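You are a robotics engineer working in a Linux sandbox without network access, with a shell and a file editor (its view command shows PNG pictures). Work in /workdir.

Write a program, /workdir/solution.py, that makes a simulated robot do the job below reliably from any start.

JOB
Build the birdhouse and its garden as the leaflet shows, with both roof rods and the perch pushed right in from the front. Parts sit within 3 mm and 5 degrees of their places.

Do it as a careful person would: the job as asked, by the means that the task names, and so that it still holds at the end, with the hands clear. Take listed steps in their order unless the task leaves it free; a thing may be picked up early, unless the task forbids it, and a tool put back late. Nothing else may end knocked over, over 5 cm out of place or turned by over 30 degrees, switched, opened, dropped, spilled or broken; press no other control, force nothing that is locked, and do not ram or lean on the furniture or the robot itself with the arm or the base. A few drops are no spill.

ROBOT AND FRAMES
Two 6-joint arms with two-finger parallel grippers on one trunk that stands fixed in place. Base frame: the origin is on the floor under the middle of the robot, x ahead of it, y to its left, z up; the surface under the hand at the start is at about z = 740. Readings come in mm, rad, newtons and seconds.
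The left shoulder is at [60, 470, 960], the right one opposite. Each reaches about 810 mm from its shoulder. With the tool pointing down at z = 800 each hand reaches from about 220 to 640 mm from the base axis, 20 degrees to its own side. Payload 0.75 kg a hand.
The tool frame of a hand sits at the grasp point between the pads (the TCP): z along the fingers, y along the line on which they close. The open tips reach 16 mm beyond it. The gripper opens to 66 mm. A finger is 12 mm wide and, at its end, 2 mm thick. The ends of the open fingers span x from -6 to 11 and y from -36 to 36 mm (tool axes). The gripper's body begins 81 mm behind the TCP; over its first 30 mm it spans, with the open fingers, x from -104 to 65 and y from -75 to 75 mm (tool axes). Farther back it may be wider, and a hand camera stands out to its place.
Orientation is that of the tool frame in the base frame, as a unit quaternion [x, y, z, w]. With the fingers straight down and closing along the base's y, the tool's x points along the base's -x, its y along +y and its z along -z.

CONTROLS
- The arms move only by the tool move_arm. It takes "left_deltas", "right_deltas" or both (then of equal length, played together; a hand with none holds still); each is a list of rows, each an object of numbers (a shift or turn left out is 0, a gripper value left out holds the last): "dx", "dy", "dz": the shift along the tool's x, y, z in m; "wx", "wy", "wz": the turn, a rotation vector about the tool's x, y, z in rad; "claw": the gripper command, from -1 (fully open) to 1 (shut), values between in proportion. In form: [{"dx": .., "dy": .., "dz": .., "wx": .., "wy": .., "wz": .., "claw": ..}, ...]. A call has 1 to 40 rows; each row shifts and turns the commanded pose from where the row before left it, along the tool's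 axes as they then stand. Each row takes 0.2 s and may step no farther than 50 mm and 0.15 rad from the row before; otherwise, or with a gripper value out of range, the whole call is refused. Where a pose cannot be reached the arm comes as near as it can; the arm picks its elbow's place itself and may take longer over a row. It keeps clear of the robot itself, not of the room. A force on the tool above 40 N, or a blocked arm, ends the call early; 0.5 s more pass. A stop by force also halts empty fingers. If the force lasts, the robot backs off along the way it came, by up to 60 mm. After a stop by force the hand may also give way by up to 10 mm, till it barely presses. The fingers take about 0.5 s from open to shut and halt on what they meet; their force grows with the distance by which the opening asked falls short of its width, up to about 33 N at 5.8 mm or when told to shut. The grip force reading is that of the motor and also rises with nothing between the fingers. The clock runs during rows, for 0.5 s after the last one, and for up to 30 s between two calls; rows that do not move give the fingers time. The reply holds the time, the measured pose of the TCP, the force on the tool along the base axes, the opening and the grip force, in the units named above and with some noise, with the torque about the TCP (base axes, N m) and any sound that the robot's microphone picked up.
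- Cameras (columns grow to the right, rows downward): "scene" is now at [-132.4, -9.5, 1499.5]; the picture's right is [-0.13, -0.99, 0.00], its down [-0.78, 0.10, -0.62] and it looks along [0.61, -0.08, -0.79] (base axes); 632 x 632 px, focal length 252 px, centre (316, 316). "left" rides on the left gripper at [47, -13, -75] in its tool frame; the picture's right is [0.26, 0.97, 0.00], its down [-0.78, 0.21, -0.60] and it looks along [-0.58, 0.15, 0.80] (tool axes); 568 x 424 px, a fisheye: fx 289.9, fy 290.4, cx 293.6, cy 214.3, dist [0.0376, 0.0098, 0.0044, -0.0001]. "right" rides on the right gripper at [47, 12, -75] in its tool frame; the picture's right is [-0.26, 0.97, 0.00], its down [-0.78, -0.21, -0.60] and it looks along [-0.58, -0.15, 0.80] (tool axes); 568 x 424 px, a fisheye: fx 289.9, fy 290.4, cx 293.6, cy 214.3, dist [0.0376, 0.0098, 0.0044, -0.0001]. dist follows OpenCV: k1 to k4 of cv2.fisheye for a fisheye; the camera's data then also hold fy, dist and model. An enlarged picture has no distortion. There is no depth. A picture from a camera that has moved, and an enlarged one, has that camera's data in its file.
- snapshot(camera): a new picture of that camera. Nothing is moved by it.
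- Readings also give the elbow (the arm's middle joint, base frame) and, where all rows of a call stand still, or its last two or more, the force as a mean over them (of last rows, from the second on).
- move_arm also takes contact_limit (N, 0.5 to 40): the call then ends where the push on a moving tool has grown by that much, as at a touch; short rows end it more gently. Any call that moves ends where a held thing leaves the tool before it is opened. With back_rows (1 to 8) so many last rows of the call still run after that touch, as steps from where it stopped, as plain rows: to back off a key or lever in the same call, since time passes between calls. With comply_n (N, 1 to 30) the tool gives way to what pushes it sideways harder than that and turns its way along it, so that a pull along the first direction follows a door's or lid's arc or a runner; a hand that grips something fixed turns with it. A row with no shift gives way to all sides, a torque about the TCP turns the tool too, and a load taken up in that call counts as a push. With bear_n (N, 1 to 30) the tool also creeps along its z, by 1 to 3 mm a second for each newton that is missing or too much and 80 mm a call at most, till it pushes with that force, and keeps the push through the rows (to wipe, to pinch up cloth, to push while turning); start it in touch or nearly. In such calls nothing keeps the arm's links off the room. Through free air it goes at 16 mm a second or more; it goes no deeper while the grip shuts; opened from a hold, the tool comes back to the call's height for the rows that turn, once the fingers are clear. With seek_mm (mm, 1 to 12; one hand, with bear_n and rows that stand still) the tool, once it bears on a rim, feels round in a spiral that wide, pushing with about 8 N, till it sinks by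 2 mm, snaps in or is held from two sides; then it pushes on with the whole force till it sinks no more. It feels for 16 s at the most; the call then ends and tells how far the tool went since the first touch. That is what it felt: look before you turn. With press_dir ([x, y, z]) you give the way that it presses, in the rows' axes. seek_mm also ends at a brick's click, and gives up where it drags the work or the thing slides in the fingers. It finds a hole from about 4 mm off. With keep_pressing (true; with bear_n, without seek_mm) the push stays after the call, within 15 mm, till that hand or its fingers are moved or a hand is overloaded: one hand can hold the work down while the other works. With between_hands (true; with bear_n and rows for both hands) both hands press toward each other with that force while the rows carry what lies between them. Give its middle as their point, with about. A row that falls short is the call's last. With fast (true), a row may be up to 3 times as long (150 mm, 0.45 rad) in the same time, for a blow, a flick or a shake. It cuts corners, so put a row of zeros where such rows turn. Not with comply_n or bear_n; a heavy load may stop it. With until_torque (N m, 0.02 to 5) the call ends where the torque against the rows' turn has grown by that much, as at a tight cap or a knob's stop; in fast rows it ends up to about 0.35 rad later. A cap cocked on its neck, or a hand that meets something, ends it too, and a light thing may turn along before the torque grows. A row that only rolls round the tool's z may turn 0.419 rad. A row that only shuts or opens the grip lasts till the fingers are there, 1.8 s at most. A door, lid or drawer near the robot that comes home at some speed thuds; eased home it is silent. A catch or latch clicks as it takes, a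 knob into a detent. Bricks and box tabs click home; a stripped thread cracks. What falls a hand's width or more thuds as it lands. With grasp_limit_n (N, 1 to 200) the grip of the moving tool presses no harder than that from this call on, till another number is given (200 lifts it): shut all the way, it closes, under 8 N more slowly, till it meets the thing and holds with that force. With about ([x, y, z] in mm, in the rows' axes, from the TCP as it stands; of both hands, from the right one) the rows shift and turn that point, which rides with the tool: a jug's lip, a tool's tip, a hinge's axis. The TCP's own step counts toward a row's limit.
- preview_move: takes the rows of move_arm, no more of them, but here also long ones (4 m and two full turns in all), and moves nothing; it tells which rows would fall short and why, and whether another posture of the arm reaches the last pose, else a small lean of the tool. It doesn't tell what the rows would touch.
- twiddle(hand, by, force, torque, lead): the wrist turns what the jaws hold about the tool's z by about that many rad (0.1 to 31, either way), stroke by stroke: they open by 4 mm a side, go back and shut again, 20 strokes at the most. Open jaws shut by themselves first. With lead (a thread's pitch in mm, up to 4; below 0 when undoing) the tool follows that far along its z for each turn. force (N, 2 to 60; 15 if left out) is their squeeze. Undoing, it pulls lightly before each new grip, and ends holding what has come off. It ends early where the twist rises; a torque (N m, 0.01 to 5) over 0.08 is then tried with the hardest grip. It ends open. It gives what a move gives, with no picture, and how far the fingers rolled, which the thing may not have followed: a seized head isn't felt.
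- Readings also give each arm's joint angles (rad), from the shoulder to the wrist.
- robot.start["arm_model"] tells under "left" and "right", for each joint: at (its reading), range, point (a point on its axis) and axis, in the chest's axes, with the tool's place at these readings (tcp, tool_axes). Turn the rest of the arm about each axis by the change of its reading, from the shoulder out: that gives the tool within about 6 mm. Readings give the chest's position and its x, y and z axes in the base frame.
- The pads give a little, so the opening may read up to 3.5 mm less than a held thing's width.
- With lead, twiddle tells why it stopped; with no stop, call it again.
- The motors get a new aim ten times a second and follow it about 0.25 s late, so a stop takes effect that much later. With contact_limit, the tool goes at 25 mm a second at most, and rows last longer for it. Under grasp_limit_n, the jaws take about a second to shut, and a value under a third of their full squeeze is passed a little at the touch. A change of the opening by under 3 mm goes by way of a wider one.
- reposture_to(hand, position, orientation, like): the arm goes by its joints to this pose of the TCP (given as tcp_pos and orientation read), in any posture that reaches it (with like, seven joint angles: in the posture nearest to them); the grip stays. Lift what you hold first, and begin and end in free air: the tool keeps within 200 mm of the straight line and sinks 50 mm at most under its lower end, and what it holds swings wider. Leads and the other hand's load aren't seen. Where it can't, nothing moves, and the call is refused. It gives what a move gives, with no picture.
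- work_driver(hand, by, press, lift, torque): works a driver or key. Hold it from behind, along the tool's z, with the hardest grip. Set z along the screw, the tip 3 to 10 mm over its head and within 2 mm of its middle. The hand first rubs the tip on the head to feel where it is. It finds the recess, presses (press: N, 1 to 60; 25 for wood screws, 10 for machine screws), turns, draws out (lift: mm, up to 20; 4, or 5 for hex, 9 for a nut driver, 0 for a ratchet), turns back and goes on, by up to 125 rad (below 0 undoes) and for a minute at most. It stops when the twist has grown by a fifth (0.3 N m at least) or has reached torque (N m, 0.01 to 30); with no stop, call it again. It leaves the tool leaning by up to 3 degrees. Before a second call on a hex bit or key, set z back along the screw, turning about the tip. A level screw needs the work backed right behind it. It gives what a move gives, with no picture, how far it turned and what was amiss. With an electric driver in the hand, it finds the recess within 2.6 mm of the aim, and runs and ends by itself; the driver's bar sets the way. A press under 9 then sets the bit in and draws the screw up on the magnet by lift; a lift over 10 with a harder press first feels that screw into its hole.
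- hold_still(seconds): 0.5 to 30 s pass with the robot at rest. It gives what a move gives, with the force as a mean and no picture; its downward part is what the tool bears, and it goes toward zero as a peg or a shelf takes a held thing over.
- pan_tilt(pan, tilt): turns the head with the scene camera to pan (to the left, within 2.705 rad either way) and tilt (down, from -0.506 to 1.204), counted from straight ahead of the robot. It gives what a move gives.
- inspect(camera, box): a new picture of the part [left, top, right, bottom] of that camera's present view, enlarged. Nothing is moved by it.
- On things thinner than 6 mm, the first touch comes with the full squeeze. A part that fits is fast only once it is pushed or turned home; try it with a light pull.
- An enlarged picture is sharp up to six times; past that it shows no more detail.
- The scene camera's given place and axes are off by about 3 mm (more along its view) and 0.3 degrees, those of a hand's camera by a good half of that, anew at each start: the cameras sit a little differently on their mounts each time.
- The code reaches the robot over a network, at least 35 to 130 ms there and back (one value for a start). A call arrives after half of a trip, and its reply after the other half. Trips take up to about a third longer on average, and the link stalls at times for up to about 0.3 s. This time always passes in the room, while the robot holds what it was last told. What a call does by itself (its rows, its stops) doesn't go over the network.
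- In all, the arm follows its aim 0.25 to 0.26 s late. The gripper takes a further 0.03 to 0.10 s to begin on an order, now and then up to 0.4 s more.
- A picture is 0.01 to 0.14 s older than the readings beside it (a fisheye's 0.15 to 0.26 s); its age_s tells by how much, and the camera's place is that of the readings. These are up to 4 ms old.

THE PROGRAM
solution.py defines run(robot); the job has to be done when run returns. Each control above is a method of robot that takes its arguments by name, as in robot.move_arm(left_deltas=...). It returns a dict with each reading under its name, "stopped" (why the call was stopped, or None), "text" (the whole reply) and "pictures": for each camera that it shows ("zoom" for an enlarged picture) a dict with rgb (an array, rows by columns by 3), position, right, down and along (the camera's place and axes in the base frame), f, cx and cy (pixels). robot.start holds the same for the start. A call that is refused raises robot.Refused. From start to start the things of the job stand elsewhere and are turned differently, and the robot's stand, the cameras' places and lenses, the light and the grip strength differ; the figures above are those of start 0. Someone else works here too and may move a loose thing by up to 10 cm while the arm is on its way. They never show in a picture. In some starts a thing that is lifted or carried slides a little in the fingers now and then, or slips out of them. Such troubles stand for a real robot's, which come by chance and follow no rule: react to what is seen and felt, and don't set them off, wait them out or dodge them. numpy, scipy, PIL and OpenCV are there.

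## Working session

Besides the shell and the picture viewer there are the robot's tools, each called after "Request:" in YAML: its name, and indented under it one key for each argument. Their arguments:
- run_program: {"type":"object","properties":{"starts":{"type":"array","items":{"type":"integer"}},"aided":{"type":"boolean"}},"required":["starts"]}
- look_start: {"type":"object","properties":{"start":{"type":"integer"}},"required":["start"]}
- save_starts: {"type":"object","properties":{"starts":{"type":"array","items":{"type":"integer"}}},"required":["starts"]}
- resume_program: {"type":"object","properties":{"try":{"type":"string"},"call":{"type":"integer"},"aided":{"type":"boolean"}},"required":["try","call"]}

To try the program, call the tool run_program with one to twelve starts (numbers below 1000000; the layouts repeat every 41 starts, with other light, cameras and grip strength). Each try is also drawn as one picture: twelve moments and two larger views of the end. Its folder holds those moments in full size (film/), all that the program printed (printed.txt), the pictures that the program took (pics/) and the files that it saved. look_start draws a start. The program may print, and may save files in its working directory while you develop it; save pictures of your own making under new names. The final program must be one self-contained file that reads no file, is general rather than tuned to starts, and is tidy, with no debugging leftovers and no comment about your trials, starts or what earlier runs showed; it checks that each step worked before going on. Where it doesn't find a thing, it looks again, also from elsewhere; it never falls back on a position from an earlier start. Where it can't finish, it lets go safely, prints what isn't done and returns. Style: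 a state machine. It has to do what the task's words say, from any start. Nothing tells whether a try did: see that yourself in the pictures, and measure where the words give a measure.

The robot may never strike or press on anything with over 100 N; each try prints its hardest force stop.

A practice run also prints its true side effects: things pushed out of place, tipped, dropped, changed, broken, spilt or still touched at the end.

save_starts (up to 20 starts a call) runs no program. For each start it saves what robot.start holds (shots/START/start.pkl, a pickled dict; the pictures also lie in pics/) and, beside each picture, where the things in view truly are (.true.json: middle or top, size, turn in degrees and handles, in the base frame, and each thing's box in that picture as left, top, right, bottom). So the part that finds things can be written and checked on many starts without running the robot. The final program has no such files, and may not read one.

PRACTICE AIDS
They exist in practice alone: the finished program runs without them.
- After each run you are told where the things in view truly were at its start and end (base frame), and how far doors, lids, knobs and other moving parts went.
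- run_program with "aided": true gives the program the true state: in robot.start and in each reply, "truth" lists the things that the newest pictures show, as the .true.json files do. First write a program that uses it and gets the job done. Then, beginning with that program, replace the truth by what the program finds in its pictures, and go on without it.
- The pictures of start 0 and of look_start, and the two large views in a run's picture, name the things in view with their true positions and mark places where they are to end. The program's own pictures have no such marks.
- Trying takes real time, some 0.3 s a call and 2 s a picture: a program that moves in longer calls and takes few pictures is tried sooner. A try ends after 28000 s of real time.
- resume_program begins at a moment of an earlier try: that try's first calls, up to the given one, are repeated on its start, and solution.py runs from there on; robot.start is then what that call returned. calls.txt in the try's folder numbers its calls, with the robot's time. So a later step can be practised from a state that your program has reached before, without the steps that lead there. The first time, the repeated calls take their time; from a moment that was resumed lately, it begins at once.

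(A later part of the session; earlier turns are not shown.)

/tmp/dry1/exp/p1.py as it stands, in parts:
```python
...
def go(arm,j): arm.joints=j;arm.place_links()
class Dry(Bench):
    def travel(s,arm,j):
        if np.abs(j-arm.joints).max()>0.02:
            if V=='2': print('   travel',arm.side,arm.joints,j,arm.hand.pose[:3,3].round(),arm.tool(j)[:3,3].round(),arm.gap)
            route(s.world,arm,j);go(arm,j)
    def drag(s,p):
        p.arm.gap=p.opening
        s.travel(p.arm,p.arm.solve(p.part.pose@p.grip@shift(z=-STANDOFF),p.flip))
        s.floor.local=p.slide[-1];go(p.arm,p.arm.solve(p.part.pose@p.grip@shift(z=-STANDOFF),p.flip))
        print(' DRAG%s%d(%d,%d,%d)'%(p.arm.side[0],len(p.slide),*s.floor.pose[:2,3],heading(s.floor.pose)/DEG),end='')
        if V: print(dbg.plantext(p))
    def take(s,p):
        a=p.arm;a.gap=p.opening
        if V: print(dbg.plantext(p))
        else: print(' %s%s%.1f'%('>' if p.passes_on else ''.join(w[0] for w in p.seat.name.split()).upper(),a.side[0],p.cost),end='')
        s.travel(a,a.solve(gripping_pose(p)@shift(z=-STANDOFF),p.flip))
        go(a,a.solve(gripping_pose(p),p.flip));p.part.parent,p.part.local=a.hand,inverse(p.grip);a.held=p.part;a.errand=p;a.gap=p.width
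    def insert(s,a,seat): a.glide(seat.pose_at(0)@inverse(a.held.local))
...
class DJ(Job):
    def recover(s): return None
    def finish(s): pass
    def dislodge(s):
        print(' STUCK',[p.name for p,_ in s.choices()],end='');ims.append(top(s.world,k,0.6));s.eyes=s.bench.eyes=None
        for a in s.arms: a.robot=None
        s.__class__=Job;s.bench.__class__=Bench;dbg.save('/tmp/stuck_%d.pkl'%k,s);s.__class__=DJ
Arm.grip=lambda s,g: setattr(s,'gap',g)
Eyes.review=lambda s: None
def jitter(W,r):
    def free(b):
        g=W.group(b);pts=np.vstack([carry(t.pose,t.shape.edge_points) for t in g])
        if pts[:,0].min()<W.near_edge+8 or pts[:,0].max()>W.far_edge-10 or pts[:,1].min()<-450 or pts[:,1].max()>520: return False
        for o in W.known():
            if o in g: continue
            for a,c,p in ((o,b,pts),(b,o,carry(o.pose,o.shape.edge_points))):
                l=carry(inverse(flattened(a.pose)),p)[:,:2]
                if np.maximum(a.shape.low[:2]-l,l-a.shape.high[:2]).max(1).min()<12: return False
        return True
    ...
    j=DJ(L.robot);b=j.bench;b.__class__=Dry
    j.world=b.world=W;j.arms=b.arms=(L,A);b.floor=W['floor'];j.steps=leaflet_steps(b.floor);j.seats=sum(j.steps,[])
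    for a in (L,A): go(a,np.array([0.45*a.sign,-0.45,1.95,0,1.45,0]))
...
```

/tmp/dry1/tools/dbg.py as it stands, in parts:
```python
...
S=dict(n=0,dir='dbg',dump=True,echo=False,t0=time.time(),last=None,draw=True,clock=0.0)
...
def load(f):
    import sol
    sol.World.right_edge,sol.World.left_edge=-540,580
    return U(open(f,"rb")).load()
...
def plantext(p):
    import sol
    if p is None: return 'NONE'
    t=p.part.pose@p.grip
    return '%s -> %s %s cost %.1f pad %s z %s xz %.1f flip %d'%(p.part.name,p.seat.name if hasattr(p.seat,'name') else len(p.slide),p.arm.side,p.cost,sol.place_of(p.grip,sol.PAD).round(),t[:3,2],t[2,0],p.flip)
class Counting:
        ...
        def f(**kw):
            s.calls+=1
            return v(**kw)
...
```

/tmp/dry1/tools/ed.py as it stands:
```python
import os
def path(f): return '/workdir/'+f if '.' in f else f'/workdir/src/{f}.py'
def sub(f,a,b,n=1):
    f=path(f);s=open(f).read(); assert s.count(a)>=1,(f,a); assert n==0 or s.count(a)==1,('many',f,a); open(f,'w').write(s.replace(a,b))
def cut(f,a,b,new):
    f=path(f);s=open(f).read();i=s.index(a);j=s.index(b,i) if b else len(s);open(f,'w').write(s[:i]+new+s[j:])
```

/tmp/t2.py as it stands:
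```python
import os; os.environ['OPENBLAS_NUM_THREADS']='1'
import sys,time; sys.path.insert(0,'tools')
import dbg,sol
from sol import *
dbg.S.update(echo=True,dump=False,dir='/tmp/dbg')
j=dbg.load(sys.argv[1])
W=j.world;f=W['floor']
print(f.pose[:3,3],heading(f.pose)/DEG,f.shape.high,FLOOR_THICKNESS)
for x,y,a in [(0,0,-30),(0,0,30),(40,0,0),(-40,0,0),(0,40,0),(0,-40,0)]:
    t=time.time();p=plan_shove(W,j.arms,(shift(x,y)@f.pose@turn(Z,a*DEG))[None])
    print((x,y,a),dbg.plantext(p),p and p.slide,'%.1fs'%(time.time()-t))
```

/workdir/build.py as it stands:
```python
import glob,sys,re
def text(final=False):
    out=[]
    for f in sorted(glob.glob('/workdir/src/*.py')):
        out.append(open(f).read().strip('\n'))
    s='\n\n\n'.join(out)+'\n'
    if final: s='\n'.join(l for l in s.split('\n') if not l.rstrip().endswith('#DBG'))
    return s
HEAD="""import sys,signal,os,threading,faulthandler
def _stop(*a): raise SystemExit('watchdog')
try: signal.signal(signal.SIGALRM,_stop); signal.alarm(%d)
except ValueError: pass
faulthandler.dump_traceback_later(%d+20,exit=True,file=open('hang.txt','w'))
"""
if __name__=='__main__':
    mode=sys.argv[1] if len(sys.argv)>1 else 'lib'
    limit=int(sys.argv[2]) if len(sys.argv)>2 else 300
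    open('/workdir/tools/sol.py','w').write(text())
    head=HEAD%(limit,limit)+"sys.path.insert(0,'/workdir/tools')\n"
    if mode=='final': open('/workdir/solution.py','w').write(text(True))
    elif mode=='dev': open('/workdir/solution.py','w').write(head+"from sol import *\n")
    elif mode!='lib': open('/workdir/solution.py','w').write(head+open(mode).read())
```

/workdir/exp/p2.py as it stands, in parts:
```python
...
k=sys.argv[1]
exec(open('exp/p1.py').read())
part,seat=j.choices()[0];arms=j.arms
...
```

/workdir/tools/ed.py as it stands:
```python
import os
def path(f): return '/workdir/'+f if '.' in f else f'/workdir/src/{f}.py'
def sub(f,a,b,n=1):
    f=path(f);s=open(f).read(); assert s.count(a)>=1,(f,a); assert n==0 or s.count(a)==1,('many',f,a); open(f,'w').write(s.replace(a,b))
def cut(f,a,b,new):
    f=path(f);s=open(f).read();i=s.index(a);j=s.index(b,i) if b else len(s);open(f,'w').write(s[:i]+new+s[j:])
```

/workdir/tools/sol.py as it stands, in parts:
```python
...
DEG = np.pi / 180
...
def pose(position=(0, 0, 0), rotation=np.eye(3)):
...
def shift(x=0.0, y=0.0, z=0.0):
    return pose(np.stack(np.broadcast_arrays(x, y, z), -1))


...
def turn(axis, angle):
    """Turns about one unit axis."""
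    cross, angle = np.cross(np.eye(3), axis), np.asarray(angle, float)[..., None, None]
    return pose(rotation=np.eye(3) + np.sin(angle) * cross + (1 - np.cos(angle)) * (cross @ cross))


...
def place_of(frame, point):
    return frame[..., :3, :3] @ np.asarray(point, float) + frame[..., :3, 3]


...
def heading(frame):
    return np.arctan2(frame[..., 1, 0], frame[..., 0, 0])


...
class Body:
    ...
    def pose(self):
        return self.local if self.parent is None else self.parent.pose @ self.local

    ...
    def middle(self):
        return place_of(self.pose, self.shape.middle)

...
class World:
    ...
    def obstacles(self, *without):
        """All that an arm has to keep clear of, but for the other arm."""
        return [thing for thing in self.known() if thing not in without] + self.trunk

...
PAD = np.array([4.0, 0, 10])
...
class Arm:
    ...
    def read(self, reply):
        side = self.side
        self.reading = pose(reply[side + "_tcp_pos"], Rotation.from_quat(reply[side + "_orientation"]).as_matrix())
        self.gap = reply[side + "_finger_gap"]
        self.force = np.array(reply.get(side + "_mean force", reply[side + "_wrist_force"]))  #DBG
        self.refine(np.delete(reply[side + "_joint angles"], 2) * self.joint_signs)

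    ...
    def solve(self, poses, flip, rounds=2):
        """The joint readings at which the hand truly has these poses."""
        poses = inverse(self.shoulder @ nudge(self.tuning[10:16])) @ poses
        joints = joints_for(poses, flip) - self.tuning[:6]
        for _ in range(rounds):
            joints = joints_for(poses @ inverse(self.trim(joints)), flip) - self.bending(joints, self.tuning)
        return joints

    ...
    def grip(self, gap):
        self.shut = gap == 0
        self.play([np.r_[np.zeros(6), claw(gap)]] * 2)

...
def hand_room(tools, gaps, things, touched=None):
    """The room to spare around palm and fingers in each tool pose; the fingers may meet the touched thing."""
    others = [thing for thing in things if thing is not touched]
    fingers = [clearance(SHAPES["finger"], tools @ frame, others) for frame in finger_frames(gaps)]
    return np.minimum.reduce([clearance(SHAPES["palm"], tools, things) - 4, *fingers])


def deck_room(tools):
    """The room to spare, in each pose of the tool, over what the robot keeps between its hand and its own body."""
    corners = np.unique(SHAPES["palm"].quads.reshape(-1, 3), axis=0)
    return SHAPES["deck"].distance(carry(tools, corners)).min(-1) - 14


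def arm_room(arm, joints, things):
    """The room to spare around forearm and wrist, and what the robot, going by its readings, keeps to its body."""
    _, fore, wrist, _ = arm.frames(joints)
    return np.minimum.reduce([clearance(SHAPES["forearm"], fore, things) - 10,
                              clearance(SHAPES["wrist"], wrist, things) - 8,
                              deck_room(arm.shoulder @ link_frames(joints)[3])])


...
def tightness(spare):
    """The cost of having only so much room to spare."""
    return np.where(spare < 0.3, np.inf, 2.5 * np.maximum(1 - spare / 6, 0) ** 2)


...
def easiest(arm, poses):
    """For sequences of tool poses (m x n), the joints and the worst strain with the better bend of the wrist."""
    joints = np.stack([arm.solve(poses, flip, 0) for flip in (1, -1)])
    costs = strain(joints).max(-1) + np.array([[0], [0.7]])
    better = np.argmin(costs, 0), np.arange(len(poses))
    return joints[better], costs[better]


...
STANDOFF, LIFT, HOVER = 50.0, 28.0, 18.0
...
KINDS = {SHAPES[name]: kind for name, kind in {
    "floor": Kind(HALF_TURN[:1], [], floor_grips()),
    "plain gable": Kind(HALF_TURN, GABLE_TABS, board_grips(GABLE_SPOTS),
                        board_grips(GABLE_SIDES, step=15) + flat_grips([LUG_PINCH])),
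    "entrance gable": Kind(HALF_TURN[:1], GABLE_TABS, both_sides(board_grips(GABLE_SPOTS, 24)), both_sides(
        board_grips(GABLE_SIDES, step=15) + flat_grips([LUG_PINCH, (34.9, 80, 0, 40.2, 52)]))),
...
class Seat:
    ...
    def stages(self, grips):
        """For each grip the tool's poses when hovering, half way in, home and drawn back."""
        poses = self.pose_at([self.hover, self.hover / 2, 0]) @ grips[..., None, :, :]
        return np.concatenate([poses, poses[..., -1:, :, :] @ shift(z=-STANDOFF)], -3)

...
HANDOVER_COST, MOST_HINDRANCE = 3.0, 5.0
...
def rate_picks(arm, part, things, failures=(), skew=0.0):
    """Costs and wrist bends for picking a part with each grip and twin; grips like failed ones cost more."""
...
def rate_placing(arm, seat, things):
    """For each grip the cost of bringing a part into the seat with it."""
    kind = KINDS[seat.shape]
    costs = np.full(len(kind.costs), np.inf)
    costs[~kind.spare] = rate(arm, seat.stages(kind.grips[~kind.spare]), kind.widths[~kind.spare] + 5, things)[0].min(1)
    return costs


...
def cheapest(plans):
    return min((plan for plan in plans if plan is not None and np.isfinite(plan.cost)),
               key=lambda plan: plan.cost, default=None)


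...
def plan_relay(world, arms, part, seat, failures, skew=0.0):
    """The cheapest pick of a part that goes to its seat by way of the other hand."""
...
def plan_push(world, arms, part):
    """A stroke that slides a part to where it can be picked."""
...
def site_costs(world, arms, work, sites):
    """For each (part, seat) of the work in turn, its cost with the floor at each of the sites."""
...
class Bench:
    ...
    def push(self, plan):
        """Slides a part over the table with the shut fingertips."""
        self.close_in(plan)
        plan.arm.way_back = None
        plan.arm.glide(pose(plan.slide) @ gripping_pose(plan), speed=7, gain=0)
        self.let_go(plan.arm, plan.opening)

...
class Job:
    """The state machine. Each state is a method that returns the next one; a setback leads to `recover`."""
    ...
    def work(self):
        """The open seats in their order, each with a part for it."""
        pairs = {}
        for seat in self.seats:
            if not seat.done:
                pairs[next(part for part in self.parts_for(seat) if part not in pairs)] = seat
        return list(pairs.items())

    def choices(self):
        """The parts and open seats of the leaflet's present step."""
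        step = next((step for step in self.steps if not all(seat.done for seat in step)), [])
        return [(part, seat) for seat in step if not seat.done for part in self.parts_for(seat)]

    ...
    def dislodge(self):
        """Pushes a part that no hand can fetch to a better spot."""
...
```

```bash
cd /workdir; cat /tmp/a.txt /tmp/b.txt | grep -v 'table [0-9]' | sed 's/BG.*\( R[lr][0-9]\)/...\1/' | cut -c1-170; ps aux | grep p1.py | head -3; cat solution.py | head -20
```

```text
29 (431,-62,-121): DRAGr2(391,-22,-92) ... Rr0.2 RRPr0.7 LRPr1.6 RRr0.0 LRr0.8 Pr1.4 PTl0.1 LFl0.9 RFl2.4 YTr4.3 [29s]
37 (411,78,176): DRAGl7(371,78,-78) ... Rr1.3 LRPr1.1 RRPr1.2 RRr0.0 LRr1.0 >r4.9 Pl3.5 PTl0.1 YTl0.1 LFl1.9 RFl1.9 [22s]
35 (555,127,90): GHl0.0 DRAGl10(455,127,-59) ... Rl3.0 RRPr1.2 LRPr1.9 RRr0.4 LRr1.2 Pr2.5 PTl0.1 YTl0.2 LFl1.3 RFl1.3 [30s]
24 (485,84,-74): DRAGl6(365,64,-74) ... Rr0.8 RRPr0.7 LRPr1.2 RRr0.4 LRr1.0 >r4.0 Pl3.5 PTl0.3 YTl0.4 LFl1.9 RFl1.9 [25s]
21 (536,35,1): GHl0.0 DRAGl7(396,35,-89) ... Rr1.0 LRPr0.8 RRPr2.6 RRr0.0 LRr1.0 Pr1.0 PTl0.1 YTl0.2 LFl0.9 RFl1.4 [25s]
22 (457,91,-173): DRAGl6(397,71,-83) ... Rr2.2 LRPr0.7 DRAGr2(417,111,-53) RRPr0.5 RRr0.2 LRr0.5 >r4.0 Pl3.2 PTl0.1 YTl0.5 LFl1.3 RFl1.8 [24s]
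23 (344,-53,179): GHl0.1 DRAGr6(344,-33,-91) ... Rr0.0 RRPr0.8 LRPr0.8 RRr0.0 LRr0.6 Pr2.4 PTr0.9 LFl1.2 YTl2.3 RFl2.4 [26s]
25 (476,52,-79): DRAGl4(396,52,-79) ... Rr1.0 RRPr1.1 LRPr1.2 RRr0.3 LRr1.0 DRAGr3(456,72,-93) Pr0.7 PTl0.1 YTl0.1 LFl0.9 RFl1.3 [19s]
26 (500,-61,-166): GHl0.0 DRAGr6(380,-1,-91) ... Rr0.4 LRPr0.8 RRPr1.7 RRr0.0 LRr0.9 Pr3.6 YTl0.5 LFl0.8 PTl1.2 RFl1.9 [33s]
27 (507,-38,-97): DRAGr6(387,-38,-97) ... Rr0.1 RRPr1.1 LRPr1.2 RRr0.0 LRr1.0 Pr2.9 PTl0.1 YTl0.5 LFl0.9 RFl2.4 [23s]
28 (456,-88,81): DRAGr13(336,-48,-99) ... Rr0.0 RRPr1.4 LRPr1.8 RRr0.0 LRr0.5 Pr2.2 PTl0.1 LFl0.9 YTl1.1 >r11.3 >l9.2 RFr4.3 [31s]
30 (458,29,176): GHl0.0 DRAGl7(358,49,-78) ... Rr0.7 RRPr0.4 LRPr0.8 RRr0.0 LRr1.0 >r6.1 Pl3.5 YTl0.3 PTl0.6 LFl1.8 RFl1.9 [25s]
31 (389,95,94): DRAGl10(369,75,-55) ... Rr0.7 RRPr0.5 LRPr1.5 LRr0.0 RRr0.6 Pr2.1 YTl0.7 PTl0.7 LFl1.9 RFl2.1 [16s]
32 (468,-32,-78): DRAGr4(388,-12,-92) ... Rr0.3 RRPr1.1 LRPr1.2 RRr0.0 LRr1.0 Pr3.4 PTl0.1 YTl0.5 LFl0.9 RFl1.9 [23s]
33 (396,-5,-3): DRAGl6(396,-5,-93) ... Rr0.5 RRPr0.8 LRPr1.1 RRr0.0 LRr1.0 >r5.9 Pl3.5 PTl0.1 YTl0.4 LFl0.9 RFl1.9 [22s]
34 (474,43,-82): DRAGl6(354,43,-82) ... Rr0.8 LRPr0.9 RRPr1.2 RRr0.0 LRr1.0 >r4.0 Pl3.5 YTl0.2 PTl0.7 LFl1.9 RFl1.9 [21s]
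36 (494,169,-92): GHl0.0 DRAGl5(394,169,-32) ... Rl2.8 RRPr0.4 LRPr0.5 RRr0.0 LRr0.1 Pl1.5 PTl0.1 YTl0.6 LFl1.3 RFl1.9 [27s]
38 (475,-22,-102): DRAGr4(395,38,-87) ... Rr1.0 LRPr1.0 DRAGr3(435,-2,-87) RRPr1.3 RRr0.0 LRr1.0 Pr2.2 PTl0.1 YTl0.4 LFl0.9 RFl1.7 [22s]
39 (512,-77,-72): GHl0.0 DRAGr6(392,-37,-87) ... Rr0.1 RRPr0.9 LRPr1.8 RRr0.0 LRr0.4 DRAGr3(452,-37,-117) Pr2.3 PTl0.1 YTl0.1 LFl0.9 RFl1.3 [28s]
40 (481,-20,-106): GHl0.0 DRAGr4(401,40,-91) ... Rr1.6 LRPr0.7 RRPr2.4 RRr0.0 LRr1.0 Pr1.8 PTl0.1 YTl0.1 LFl1.0 RFl1.3 [22s]
0 (500,-69,-83): DRAGr4(420,-29,-38) ... Rr0.2 RRPr0.9 LRPr0.9 RRr0.0 LRr1.0 Pr3.4 PTl0.1 YTl0.5 LFl0.9 RFl1.8 [33s]
1 (515,57,175): GHl0.0 GHl0.0 DRAGl9(355,37,-80) ... Rr0.5 RRPr0.6 LRPr1.2 RRr0.0 LRr0.9 >r4.2 Pl3.5 YTl0.7 PTl0.7 LFl1.9 RFl1.9 [32s]
2 (537,28,-73): DRAGl5(437,8,-87) ... Rr0.7 RRPr1.3 LRPr1.5 RRr0.0 LRr1.0 >r3.9 Pl3.3 PTl0.4 YTl0.5 LFl0.9 RFl1.6 [28s]
3 (552,-62,-90): GHl0.4 DRAGr4(472,-82,-60) ... Rr0.2 RRPr1.0 LRPr1.2 RRr0.0 LRr0.9 Pr2.2 PTl0.1 YTl0.8 LFl0.9 RFl2.6 [41s]
4 (543,51,-77): DRAGl7(403,71,-77) ... Rr1.4 LRPr0.9 RRPr1.5 RRr0.4 LRr1.0 DRAGr2(443,71,-91) Pr2.6 PTl0.1 YTl0.1 LFl1.3 RFl1.3 [20s]
5 (547,-16,-110): GHl0.0 GHl0.0 DRAGr8(387,44,-80) ... Rr0.8 RRPr1.0 LRPr1.4 RRr0.1 LRr1.0 Pr1.3 PTl0.1 YTl0.4 LFl1.8 RFl1.9 [27s]
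6 (457,7,-91): DRAGl6(337,7,-91) ... Rr0.2 LRPr0.8 RRPr2.0 RRr0.0 LRr1.0 >r4.1 Pl3.5 PTl0.7 YTl1.0 LFl1.2 RFl1.9 [21s]
7 (456,54,83): DRAGl14(436,74,-82) ... Rr1.1 RRPr0.4 LRPr1.2 RRr0.4 LRr0.6 >r6.0 Pl3.8 PTl0.1 YTl0.5 LFl1.0 RFl1.8 [23s]
8 (365,-10,12): DRAGl6(345,50,-78) ... Rr0.6 RRPr0.7 LRPr1.2 RRr0.0 LRr1.0 >r4.1 Pl3.5 YTl0.3 LFl1.9 RFl1.9 PTl2.5 [23s]
9 (468,115,-99): DRAGl5(368,95,-54) ... Rr1.0 RRPr0.4 LRPr1.0 LRr0.4 RRr0.4 >r4.1 Pl3.6 YTl0.4 PTl0.7 RFl1.6 LFl1.9 [21s]
10 (556,99,-179): GHl0.0 DRAGl7(416,99,-74) ... Rr2.6 LRPr1.1 RRPr2.0 RRr0.6 LRr1.1 >r3.8 Pl3.2 PTl0.1 YTl0.1 LFl1.3 RFl1.3 [32s]
11 (541,-31,-87): GHl0.0 DRAGr8(381,-51,-87) ... Rr0.0 RRPr1.1 LRPr1.4 LRr0.0 RRr0.0 Pr1.2 PTl0.1 LFl0.9 RFr1.6 YTl2.6 [33s]
12 (410,39,162): DRAGl8(370,59,-78) ... Rr0.9 RRPr0.6 LRPr1.2 RRr0.1 LRr1.0 >r4.2 Pl3.5 PTl0.1 YTl0.2 LFl1.8 RFl1.9 [21s]
13 (455,62,-99): DRAGl5(355,42,-84) ... Rr0.7 LRPr1.1 RRPr1.3 RRr0.0 LRr1.0 >r7.4 Pl4.8 YTl0.1 PTl0.7 LFl1.6 RFl1.9 [20s]
14 (526,0,-90): GHl0.0 DRAGl6(406,60,-75) ... Rr1.4 LRPr0.7 RRPr0.9 RRr0.7 LRr1.0 Pr2.1 PTl0.1 YTl0.1 RFl1.3 LFl1.8 [20s]
15 (463,-68,-99): DRAGr5(363,-28,-99) ... Rr0.1 LRPr1.6 RRPr1.7 RRr0.0 LRr1.0 Pr1.4 PTl0.1 LFl0.9 YTl1.1 RFl1.9 [21s]
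16 (434,88,-90): DRAGl4(354,68,-75) ... Rr0.9 RRPr0.5 LRPr1.2 RRr0.2 LRr1.0 DRAGr2(394,68,-90) Pr2.7 YTl0.1 PTl0.1 LFl0.9 RFl1.9 [21s]
17 (537,74,-104): GHl0.0 DRAGl6(417,114,-44) ... Rr1.9 RRPr0.4 LRPr0.9 RRr0.0 LRr0.0 DRAGr4(417,94,-104) >r5.5 Pl3.7 YTl0.1 PTl0.2 LFl1.1 RFl1.3 [26s]
18 (503,-35,-92): GHl0.0 DRAGr6(383,-35,-92) ... Rr0.1 RRPr0.6 LRPr1.2 RRr0.0 LRr0.6 >r4.1 Pl3.6 PTl0.1 YTl0.5 LFl0.9 RFl2.9 [30s]
19 (461,-27,-104): DRAGr3(401,33,-89) ... Rr1.2 LRPr1.0 RRPr1.7 RRr0.0 LRr1.0 Pr1.4 PTl0.1 YTl0.3 LFl0.9 RFl1.3 [20s]
agent    12885  0.0  0.0   4320  2644 ?        S    11:52   0:00 grep p1.py
import sys,signal,os,threading,faulthandler
def _stop(*a): raise SystemExit('watchdog')
try: signal.signal(signal.SIGALRM,_stop); signal.alarm(900)
except ValueError: pass
faulthandler.dump_traceback_later(900+20,exit=True,file=open('hang.txt','w'))
sys.path.insert(0,'/workdir/tools')
import os; os.environ['OPENBLAS_NUM_THREADS']='1'
import sol,dbg,traceback,cv2
from sol import *
cv2.setNumThreads(1)
RESUME='/workdir/runs/036_start201/dbg/job_384_arrange.pkl'
def run(robot):
    r=dbg.Counting(robot)
    try:
        j=dbg.load(RESUME);r.calls=384;W=j.world;f=W['floor']
        for x,y,a in [(20,0,-35),(0,-30,25)]:
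            goal=shift(x,y)@f.pose@turn(Z,a*DEG)
            print('goal',goal[:2,3].round(),round(heading(goal)/DEG),'from',f.pose[:2,3].round(),round(heading(f.pose)/DEG))
            for _ in range(3):
                j.plan=p=plan_shove(W,j.arms,goal[None])
```

Request:
resume_program:
  try: "036_start201"
  call: 384

```text
start 201: the program ran to its end; ended at 694 s after 95 calls; force stops 0; side effects: none; picture: runs/038_start201/film.png
truly, at the start (base frame, mm): birdhouse floor middle [411.0, 79.0, 749.0], turned 176.0 degrees; plain gable middle [509.0, 411.0, 818.0], turned 10.0 degrees; entrance gable middle [519.0, 355.0, 818.0], turned 10.0 degrees; side wall middle [528.0, 305.0, 796.0], turned 10.0 degrees; roof panel middle [530.0, -140.0, 787.0], turned 176.0 degrees; side wall middle [538.0, 252.0, 796.0], turned 10.0 degrees; roof panel middle [531.0, -194.0, 787.0], turned 176.0 degrees; ridge board middle [530.0, -86.0, 771.0], turned 1.0 degrees; picket fence middle [384.0, 321.0, 770.0], turned 2.0 degrees; wooden tulip middle [303.0, 307.0, 767.0], turned 35.0 degrees; picket fence middle [385.0, 271.0, 770.0], turned 2.0 degrees; wooden tulip middle [266.0, 179.0, 767.0], turned -151.0 degrees; roof rod middle [325.0, -129.0, 765.0], turned 1.0 degrees; roof rod middle [280.0, -129.0, 765.0], turned 1.0 degrees; perch middle [413.0, -105.0, 746.0], turned -146.0 degrees; rod rest middle [325.0, -133.0, 754.0], turned 1.0 degrees
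truly, at the end (base frame, mm): birdhouse floor middle [416.0, 69.0, 749.0], turned -65.0 degrees; plain gable middle [486.0, 101.0, 821.0], turned -66.0 degrees; entrance gable middle [397.0, 61.0, 821.0], turned -66.0 degrees; side wall middle [421.0, 129.0, 799.0], turned 25.0 degrees; roof panel middle [427.0, 116.0, 868.0], turned 114.0 degrees; side wall middle [465.0, 34.0, 799.0], turned 24.0 degrees; roof panel middle [458.0, 46.0, 868.0], turned -66.0 degrees; ridge board middle [443.0, 81.0, 892.0], turned 24.0 degrees; picket fence middle [384.0, 321.0, 770.0], turned 2.0 degrees; wooden tulip middle [303.0, 307.0, 767.0], turned 35.0 degrees; picket fence middle [385.0, 271.0, 770.0], turned 2.0 degrees; wooden tulip middle [266.0, 179.0, 767.0], turned -151.0 degrees; roof rod middle [450.0, 38.0, 873.0], turned -66.0 degrees; roof rod middle [415.0, 115.0, 873.0], turned -66.0 degrees; perch middle [424.0, -76.0, 747.0], turned 36.0 degrees; wall holder middle [523.0, 331.0, 747.0], turned -80.0 degrees
goal [399. 100.] -86 from [379. 100.] -51
  floor -> 3 left cost 7.3 pad [ -68. -119.   -8.] z [-0. -0. -1.] xz -0.0 flip 1 [22. 31.  0.] -> [390. 108.] -56
  floor -> 3 left cost 7.0 pad [-99.  42.  -6.] z [ 0.36 -0.35 -0.87] xz 0.5 flip 1 [ 56. -52.   0.] -> [413.  64.] -69
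  floor -> 3 right cost 1.3 pad [ 99. -84.  -7.] z [ 0.07  0.25 -0.97] xz 0.3 flip 1 [-41.  57.   0.] -> [407.  97.] -84
goal [407.  67.] -59 from [407.  97.] -84
  floor -> 3 left cost 5.1 pad [-99. -42.  -6.] z [ 0.09 -0.49 -0.87] xz -0.5 flip 1 [ -5. -51.   0.] -> [413.  64.] -74
  floor -> 3 right cost 3.1 pad [  68. -119.   -7.] z [-0.02  0.26 -0.97] xz 0.3 flip 1 [38.  0.  0.] -> [427.  73.] -70
  floor -> 3 left cost 1.9 pad [-68. 119.  -6.] z [ 0.06 -0.7  -0.71] xz -0.7 flip 1 [-38.  -3.   0.] -> [418.  71.] -66
```

```bash
cd /workdir && grep -h "perch" runs/038_start201/log.txt | grep -v " fit " | cut -c1-150 | head -5; python3 - <<'EOF'
s=open('exp/p1.py').read()
s=s.replace('''    def take(s,p):''','''    def push(s,p):
        p.arm.gap=p.opening;f=s.floor
        s.travel(p.arm,p.arm.solve(p.part.pose@p.grip@shift(z=-STANDOFF),p.flip))
        go(p.arm,p.arm.solve(pose(p.slide)@p.part.pose@p.grip@shift(z=-STANDOFF),p.flip))
        spot=place_of(p.grip,PAD);k=int(abs(spot[1])>110);inward=-np.sign(spot[k])*np.eye(3)[k];h=np.cross(spot,inward)[2]
        l=(p.slide@f.pose[:3,:3]@inward-14)/(1+h*h/1e4)
        f.local=f.pose@pose(inward*l)@turn(Z,h*l/1e4)
        print(' SHOVE%s(%d,%d,%d)'%(p.arm.side[0],*s.floor.pose[:2,3],heading(s.floor.pose)/DEG),end='')
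    def take(s,p):''')
s=s.replace('''    def finish(s): pass
''','''    def finish(s): pass
    def arrange(s):
        if s.ridge.done and os.environ.get('WHY'):
            W=s.world;print()
            print(' site says',site_costs(W,s.arms,s.work(),W['floor'].pose[None]).ravel())
            for part,seat in s.choices():
                kind=KINDS[part.shape];print(' ',part.name,part.middle.round())
                for arm in s.arms:
                    g=kind.grips[~kind.spare].reshape(-1,4,4);st=seat.stages(g);things=W.obstacles(part)
                    j,c=easiest(arm,st);ok=np.isfinite(c);gaps=np.repeat(kind.widths[~kind.spare],len(kind.twins))+5
                    rooms=np.array([[hand_room(st[ok,i],gaps[ok],things),deck_room(st[ok,i]),arm_room(arm,j[ok,i],things)] for i in range(4)]) if ok.any() else None
                    pk=rate_picks(arm,part,W.obstacles())[0].min(1);pl=rate_placing(arm,seat,things)
                    print('  ',arm.side,'pick',pk.min().round(1),'place',pl.min().round(1),'both',(pk+pl).min().round(1),'reach',ok.sum(),np.isfinite(easiest(arm,st[:,[0,2]])[1]).sum(),'' if rooms is None else rooms[...,rooms.min((0,1)).argmax()].round().tolist())
            return None
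        return Job.arrange(s)
''')
s=s.replace("j.seats=sum(j.steps,[])","j.seats=sum(j.steps,[]);j.ridge=j.seats[4]")
open('exp/p1.py','w').write(s)
EOF
grep -n "j.ridge" /tmp/dry1/exp/p1.py; python3 build.py; (WHY=1 timeout 200 python3 exp/p1.py 22 25 38 39 > /tmp/a.txt 2>&1 &) ; WHY=1 timeout 200 python3 exp/p1.py 4 16 17 28 > /tmp/b.txt 2>&1; sleep 3; cat /tmp/a.txt /tmp/b.txt | grep -v 'table [0-9]' | cut -c1-200
```

```text
[ 255  638] review doubts perch 11.00 0.04 0.07
[ 258  638] review doubts perch 45.00 0.02 0.71
[ 258  638] find perch [(337, 0.74, [434.0, -84.0, 747.0], -143), (336, 0.74, [434.0, -84.0, 747.0], -143), (335, 0.73, [423.0, -82.0, 762.0], -144)]
[ 260  638] found perch [425.99 -74.32 746.58] -144.14 0.81
[ 347  691] review doubts perch 9.00 0.33 0.47
22 (457,91,-173): DRAGl6(397,71,-83) BGl0.1 FGl0.0 LWl0.0 RWl1.1 Rr2.2 LRPr0.7 RRPr2.7 RRr0.0 LRr1.0 >r4.1 Pl3.2 PTl0.1 YTl0.1 RFl1.3 LFl1.3 [22s]
25 (476,52,-79): DRAGl4(396,52,-79) BGl0.1 FGl0.0 LWl0.0 RWl2.0 Rr1.0 RRPr1.1 LRPr1.2 RRr0.3 LRr1.0 >r9.0 >l6.9 Pr3.2 PTl0.1 YTl0.4 RFl1.3 LFl1.6 [18s]
38 (475,-22,-102): DRAGr4(395,38,-87) BGl0.2 FGl0.1 LWl0.5 RWl2.7 Rr1.0 LRPr1.0 RRPr2.6 RRr0.0 LRr1.0 Pr2.2 PTl0.1 YTl0.3 LFl1.1 RFl1.4 [19s]
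39 (512,-77,-72): GHl0.0 DRAGr6(392,-37,-87) BGl0.7 FGl0.2 LWl1.4 >l4.2 RWr3.8 Rr0.1 RRPr0.9 LRPr1.8 RRr0.0 LRr0.4 Pr2.7 PTl0.1 YTl0.9 LFl0.9 RFl4.1 [30s]
4 (543,51,-77): DRAGl7(403,71,-77) BGl0.1 FGl0.0 LWl0.0 RWl1.3 Rr1.4 LRPr0.9 RRPr1.5 RRr0.4 LRr1.0 >r3.8 Pl3.2 PTl0.1 YTl0.1 RFl1.3 LFl1.9 [22s]
16 (434,88,-90): DRAGl4(354,68,-75) BGl0.0 FGl0.0 LWl0.0 RWl0.6 Rr0.9 RRPr0.5 LRPr1.2 RRr0.2 LRr1.0 >r4.1 Pl3.5 YTl0.2 PTl0.7 LFl1.9 RFl1.9 [19s]
17 (537,74,-104): GHl0.0 DRAGl6(417,114,-44) BGl0.0 FGl0.0 LWl0.0 RWl1.4 Rr1.9 RRPr0.4 LRPr0.9 RRr0.0 LRr0.0 >r5.4 Pl3.6 PTl0.1 YTl0.6 LFl1.3 RFl2.7 [21s]
28 (456,-88,81): DRAGr13(336,-48,-99) BGl0.7 FGl0.1 LWl0.9 DRAGl3(396,-88,-99) >l4.7 RWr3.7 Rr0.0 RRPr1.4 LRPr1.8 RRr0.0 LRr0.5 Pr2.2 PTl0.1 LFl0.9 YTl1.1 >r11.3 >l9.2 RFr4.3 [31s]
```

```bash
cd /workdir && cat > /tmp/e3.py <<'EOF'
import sys; sys.path.insert(0,'tools')
from ed import sub
sub('i_job','''        if self.bearable < np.inf and not self.ridge.done and (self.plan is None or self.plan.cost > self.bearable):
            return self.arrange
        if self.plan is None or self.plan.cost > HANDOVER_COST + 0.5:
            relays = [plan_relay(self.world, self.arms, *choice, self.failures) for choice in choices]
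            self.plan = cheapest([self.plan, *relays])
''','''        if self.bearable > HANDOVER_COST and (self.plan is None or self.plan.cost > HANDOVER_COST + 0.5):
            relays = [plan_relay(self.world, self.arms, *choice, self.failures) for choice in choices]
            self.plan = cheapest([self.plan, *relays])
        if self.bearable < np.inf and (self.plan is None or self.plan.cost > self.bearable):
            return self.arrange
''')
sub('i_job','''        return self.arrange if self.bearable < np.inf else self.dislodge
''','''        return self.dislodge
''')
sub('i_job','''# A transfer that costs more than this is a reason to think of sliding the floor.
EASY = 2.5
''','''# A transfer that costs more than this is a reason to think of sliding the floor: before the ridge is on, and after.
EASY, HARD = 2.5, 7.5
''')
sub('i_job','''        self.bearable = EASY if heavy or len(self.plan.slide) == len(way) else -1
''','''        self.bearable = HARD if heavy else EASY if len(self.plan.slide) == len(way) else -1
''')
sub('i_job','''        self.counts["setbacks"], self.counts["dead ends"], self.bearable = 0, 0, EASY
''','''        self.counts["setbacks"] = self.counts["dead ends"] = 0
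        self.bearable = HARD if self.ridge.done else EASY
''')
sub('f_plan','place_of(site, spot) - start','place_of(site, spot + 3 * inward) - start')
EOF
python3 /tmp/e3.py; python3 build.py; (timeout 280 python3 exp/p1.py 25 28 41 42 43 44 45 46 > /tmp/a.txt 2>&1 &) ; timeout 280 python3 exp/p1.py 13 47 48 49 50 51 52 53 > /tmp/b.txt 2>&1; sleep 3; cat /tmp/a.txt /tmp/b.txt | grep -v 'table [0-9]' | cut -c1-260
```

```text
25 (476,52,-79): DRAGl4(396,52,-79) BGl0.1 FGl0.0 LWl0.0 RWl2.0 Rr1.0 RRPr1.1 LRPr1.2 RRr0.3 LRr1.0 SHOVEl(450,62,-100) Pr1.6 PTl0.1 YTl0.1 LFl0.9 RFl1.3 [24s]
28 (456,-88,81): DRAGr13(336,-48,-99) BGl0.7 FGl0.1 LWl0.9 DRAGl3(396,-88,-99) >l4.7 RWr3.7 Rr0.0 RRPr1.4 LRPr1.8 RRr0.0 LRr0.5 Pr2.2 PTl0.1 LFl0.9 YTl1.1 >r11.3 >l9.2 RFr4.3 [34s]
41 (525,40,179): DRAGl5(465,40,-105) DRAGl6(405,60,-15) BGl0.0 FGl0.0 LWl0.0 RWl0.7 Rr0.7 LRPr0.5 RRPr0.8 LRr0.0 RRr0.0 Pr2.8 PTr0.4 LFl0.9 GHl0.0 SHOVEr(373,69,-31) SHOVEl(401,52,-47) YTl1.5 SHOVEr(379,76,-63) RFl1.3 [39s]
42 (530,63,-66): GHl0.0 DRAGl4(450,83,-81) BGl0.3 FGl0.0 LWl0.2 RWl2.5 DRAGr3(450,23,-81) Rr1.1 RRPr1.0 LRPr1.4 RRr0.6 LRr0.9 Pr0.7  !route YTl0.5 LFl0.7 PTl1.0 RFl1.7 [24s]
43 (560,-89,-81): GHl0.0 DRAGr6(440,-29,-96) BGl2.9 FGl0.4 LWl3.3 >l6.4 RWr6.1 Rr0.6 LRPr1.2 RRPr1.9 RRr0.0 LRr0.9 Pr2.2 PTr0.4 YTl0.4 LFl0.9 RFl1.5 [33s]
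44 (518,41,89): DRAGl13(358,61,179) BGl0.2 FGl0.0 RWl0.0 LWl0.5 Rr0.6 RRPr0.5 LRPr0.8 >r3.5 LRl3.0 >r3.9 RRl3.4  !route >r5.8 Pl3.6 PTl0.1 YTl0.1 RFl1.0 LFl1.3 [24s]
13 (455,62,-99): DRAGl5(355,42,-84) BGl0.0 FGl0.0 LWl0.0 RWl1.1 Rr0.7 LRPr1.1 RRPr1.3 RRr0.0 LRr1.0 >r7.4 Pl4.8 YTl0.1 PTl0.7 LFl1.6 RFl1.9 [21s]
47 (481,50,69): DRAGl5(421,50,-5) BGl0.1 FGl0.1 LWl0.3 RWl0.8 Rr1.0 LRPr0.5 RRPr0.6 RRr0.1 LRr0.8 Pr0.7 LFl0.7 PTl1.3 SHOVEl(476,45,-32) SHOVEl(523,15,-58) SHOVEr(494,62,-85) YTl0.2 RFl1.3 [32s]
48 (374,-8,81): DRAGr10(354,51,-68) BGl0.0 FGl0.0 LWl0.0 RWl1.2 Rr0.6 RRPr0.5 LRPr1.4 LRr0.4 RRr0.5 >r4.1 Pl3.5 YTl0.5 PTr0.9 LFl1.9 RFl1.9 [18s]
49 (477,104,-55): DRAGl7(357,84,-70) BGl0.0 FGl0.0 LWl0.0 RWl0.4 Rr1.0 RRPr0.4 LRPr1.2 RRr0.7 LRr1.0 Pr2.1 YTl0.2 PTl0.7 LFl1.9 RFl1.9 [15s]
50 (561,89,172): GHl0.0 DRAGl8(401,49,-82) BGl0.2 FGl0.0 LWl0.0 RWl2.3 Rr1.1 LRPr1.1 RRPr1.4 RRr0.0 LRr1.0 >r3.8 Pl3.2 PTl0.1 YTl0.3 LFl1.3 RFl1.3 [21s]
51 (521,-55,-96): GHl0.4 DRAGr6(401,-75,-81) BGl1.5 FGl0.4 >l3.6 RWr3.2 >l4.7 LWr4.0 Rr0.1 LRPr1.1 RRPr1.1 LRr0.0 RRr0.3 Pr0.7  !route PTl0.1 LFl0.9 RFr1.1 YTl2.7 [35s]
52 (417,40,145): DRAGl9(397,60,-79) DRAGl2(377,80,-49) BGl0.0 FGl0.0 LWl0.0 RWl1.1 Rr0.8 RRPr0.5 LRPr1.4 LRr0.0 RRr0.2 >r5.6 Pl4.0 PTl0.3 YTl1.0 LFl1.9 RFl2.6 [24s]
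53 (476,45,54): GHl0.0 DRAGl10(356,65,-80) BGl0.0 FGl0.0 LWl0.0 RWl0.7 Rr1.0 LRPr0.9 RRPr1.5 RRr0.0 LRr1.0 Pr1.1  !route YTl0.1 PTl0.7 LFl1.9 RFl1.9 [20s]
```

```bash
cd /workdir && cat > /tmp/e4.py <<'EOF'
import sys; sys.path.insert(0,'tools')
from ed import sub
sub('i_job','''    def run(self, state):
''','''    @property
    def heavy(self):
        """Whether the house has grown too heavy to be dragged by a pinch, so that it has to be pushed."""
        return all(seat.part is not None for seat in self.boards)

    def run(self, state):
''')
sub('i_job','''clearing tulips from its way first.

        Once the ridge is on, the house is too heavy to be dragged by a pinch, and is pushed.
        """
        heavy = self.ridge.done
''','''clearing tulips from its way first."""
''')
sub('i_job','0.5 if heavy else','0.5 if self.heavy else')
sub('i_job','way) if heavy\n','way) if self.heavy\n')
sub('i_job','''        (self.bench.push if heavy else self.bench.drag)(self.plan)
        self.bearable = HARD if heavy else EASY if len(self.plan.slide) == len(way) else -1
''','''        if self.heavy:
            self.bench.push(self.plan)
            self.bearable = HARD
        else:
            self.bench.drag(self.plan)
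            self.bearable = EASY if len(self.plan.slide) == len(way) else -1
''')
sub('i_job','HARD if self.ridge.done else EASY','HARD if self.heavy else EASY')
sub('i_job','sliding the floor: before the ridge is on, and after.','sliding the floor: while it is light, and once heavy.')
EOF
python3 /tmp/e4.py; python3 build.py; (timeout 100 python3 exp/p1.py 42 35 > /tmp/a.txt 2>&1 &) ; timeout 100 python3 exp/p1.py 36 10 > /tmp/b.txt 2>&1; sleep 5; cat /tmp/a.txt /tmp/b.txt | grep -v 'table [0-9]' | cut -c1-260; grep -l "plan push" runs/*/log.txt | head; python3 build.py final; wc -l solution.py; awk 'length>120' solution.py; grep -n "DBG\|log(\|note(" solution.py; python3 -m pyflakes solution.py 2>&1 | head
```

```text
runs/028_start135/log.txt
2741 solution.py
564:        level = np.log(rgb + 20.0)
python3.13: No module named pyflakes
grep: (standard input): binary file matches
```

```bash
cd /workdir && cat /tmp/a.txt /tmp/b.txt | tr -d '\0' | grep -av 'table [0-9]' | cut -c1-260; ls runs/028_start135/dbg | grep dislodge; grep -A3 "plan push" runs/028_start135/log.txt | cut -c1-150 | head -8; cat > /tmp/t3.py <<'EOF'
import os; os.environ['OPENBLAS_NUM_THREADS']='1'
import sys,time,glob; sys.path.insert(0,'tools')
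import dbg,sol
from sol import *
dbg.S.update(echo=True,dump=False,dir='/tmp/dbg')
for f in sorted(glob.glob('runs/028_start135/dbg/job_*dislodge.pkl'))[:2]:
    j=dbg.load(f);part=j.choices()[0][0];t=time.time()
    p=plan_push(j.world,j.arms,part);print(part.name,part.middle,dbg.plantext(p),p and p.slide,time.time()-t)
EOF
timeout 100 python3 /tmp/t3.py; python3 -c "import ast,sys; import solution; print('ok')"
```

```text
42 (530,63,-66): GHl0.0 DRAGl4(450,83,-81) BGl0.3 FGl0.0 LWl0.2 RWl2.5 DRAGr3(450,23,-81) Rr1.1 RRPr1.0 LRPr1.4 RRr0.6 LRr0.9 Pr0.7  !route YTl0.5 LFl0.7 PTl1.0 RFl1.7 [36s]
35 (555,127,90): GHl0.0 DRAGl10(455,127,-59) BGl0.1 FGl0.1 LWl0.1 RWl1.8 >r4.7 Rl3.0 RRPr1.2 LRPr1.9 RRr0.4 LRr1.2 Pr2.5 PTl0.1 YTl0.2 LFl1.3 RFl1.3 [29s]
46 (484,8,-82): DRAGl7(344,8,-97) BGl0.3 FGl0.0 LWl0.0 RWl1.9 Rr0.4 LRPr0.8 >r4.0 RRPl3.8 RRr0.0 LRr1.0 >r4.4 Pl3.5 PTl0.5 YTl0.7 LFl0.9 RFl2.2 [33s]
36 (494,169,-92): GHl0.0 DRAGl5(394,169,-32) BGl0.0 FGl0.0 LWl0.0 RWl0.0 Rl2.8 RRPr0.4 LRPr0.5 RRr0.0 LRr0.1 Pl1.5 PTl0.1 YTl0.6 LFl1.3 RFl1.9 [39s]
10 (556,99,-179): GHl0.0 DRAGl7(416,99,-74) BGl0.0 FGl0.0 LWl0.0 RWl1.0 Rr2.6 LRPr1.1 RRPr2.0 RRr0.6 LRr1.1 >r3.8 Pl3.2 PTl0.1 YTl0.1 LFl1.3 RFl1.3 [33s]
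job_114_dislodge.pkl
job_139_dislodge.pkl
job_160_dislodge.pkl
job_187_dislodge.pkl
job_213_dislodge.pkl
job_258_dislodge.pkl
job_276_dislodge.pkl
job_310_dislodge.pkl
[ 417  196]   plan push pink tulip [ 24.75 -24.75   0.  ] 9.68
[ 428  205]   fit 55 0.1s pink tulip 84/89% wall holder 39/96% second wall 14/100% first wall 27/100% | moved 
[ 428  205]   learn left 12 left over [ 0.18 -0.12  0.4 ] [ 0.02  0.05 -0.  ]
[ 428  205]   surprise [-0.21 -0.32 -0.34]
pink tulip [582.92 144.87 750.13] pink tulip -> 3 left cost 12.1 pad [20.  3. -2.] z [ 0.61  0.35 -0.71] xz -0.7 flip 1 [30.31 17.5   0.  ] 2.0788819789886475
pink tulip [615.81 132.28 748.1 ] NONE None 0.5712494850158691
ok
```

```bash
cd /workdir && python3 - <<'EOF'
import sys; sys.path.insert(0,'tools')
from ed import sub
sub('f_plan','''        costs += tightness(spare + 2)
        plans += [Transfer''','''        costs += np.maximum(2 - spare, 0) ** 2 / 10
        plans += [Transfer''')
EOF
python3 build.py; sed -i 's/\[:2\]:/[:6]:/' /tmp/t3.py; timeout 100 python3 /tmp/t3.py; grep "plan push" runs/028_start135/log.txt | cut -c1-100; python3 /tmp/t2.py runs/036_start201/dbg/job_384_arrange.pkl
```

```text
pink tulip [582.92 144.87 750.13] pink tulip -> 3 left cost 11.4 pad [20.  3. -2.] z [ 0.61  0.35 -0.71] xz -0.7 flip 1 [30.31 17.5   0.  ] 2.3172316551208496
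pink tulip [615.81 132.28 748.1 ] NONE None 0.6169087886810303
pink tulip [614.45 132.86 749.55] NONE None 0.6276400089263916
pink tulip [617.31 134.01 747.09] NONE None 0.6362085342407227
pink tulip [614.23 132.83 749.78] NONE None 0.7037832736968994
pink tulip [621.87 137.96 750.09] NONE None 0.743412971496582
[ 417  196]   plan push pink tulip [ 24.75 -24.75   0.  ] 9.68
[379.42  99.91 758.  ] -51.09689202097423 [ 85. 105.   0.] 18.0
(0, 0, -30) floor -> 3 left cost 5.5 pad [ 68. 119.  -6.] z [-0.   -0.71 -0.71] xz -0.7 flip 1 [-36.85 -54.48   0.  ] 2.7s
(0, 0, 30) floor -> 3 left cost 5.3 pad [-68. 119.  -6.] z [-0.43 -0.25 -0.87] xz 0.5 flip 1 [-61.03 -24.51   0.  ] 0.9s
(40, 0, 0) floor -> 3 left cost 3.4 pad [ -34. -119.   -7.] z [ 0.    0.26 -0.97] xz 0.3 flip 1 [23.12 25.28  0.  ] 1.1s
(-40, 0, 0) floor -> 3 left cost 2.9 pad [ -0. 119.  -6.] z [-0.25 -0.43 -0.87] xz 0.5 flip 1 [-36.58 -29.52   0.  ] 1.2s
(0, 40, 0) floor -> 3 left cost 3.7 pad [ -34. -119.   -7.] z [ 0.    0.26 -0.97] xz 0.3 flip 1 [23.12 25.28  0.  ] 0.3s
(0, -40, 0) floor -> 3 left cost 3.5 pad [ -0. 119.  -6.] z [-0.25 -0.43 -0.87] xz 0.5 flip 1 [-36.58 -29.52   0.  ] 1.5s
```

```bash
cd /workdir && pkill -f p1.py; python3 build.py final; awk 'length>120' solution.py; cp solution.py final_039.py; cp -r src src_039
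```

```text
(no output)
```

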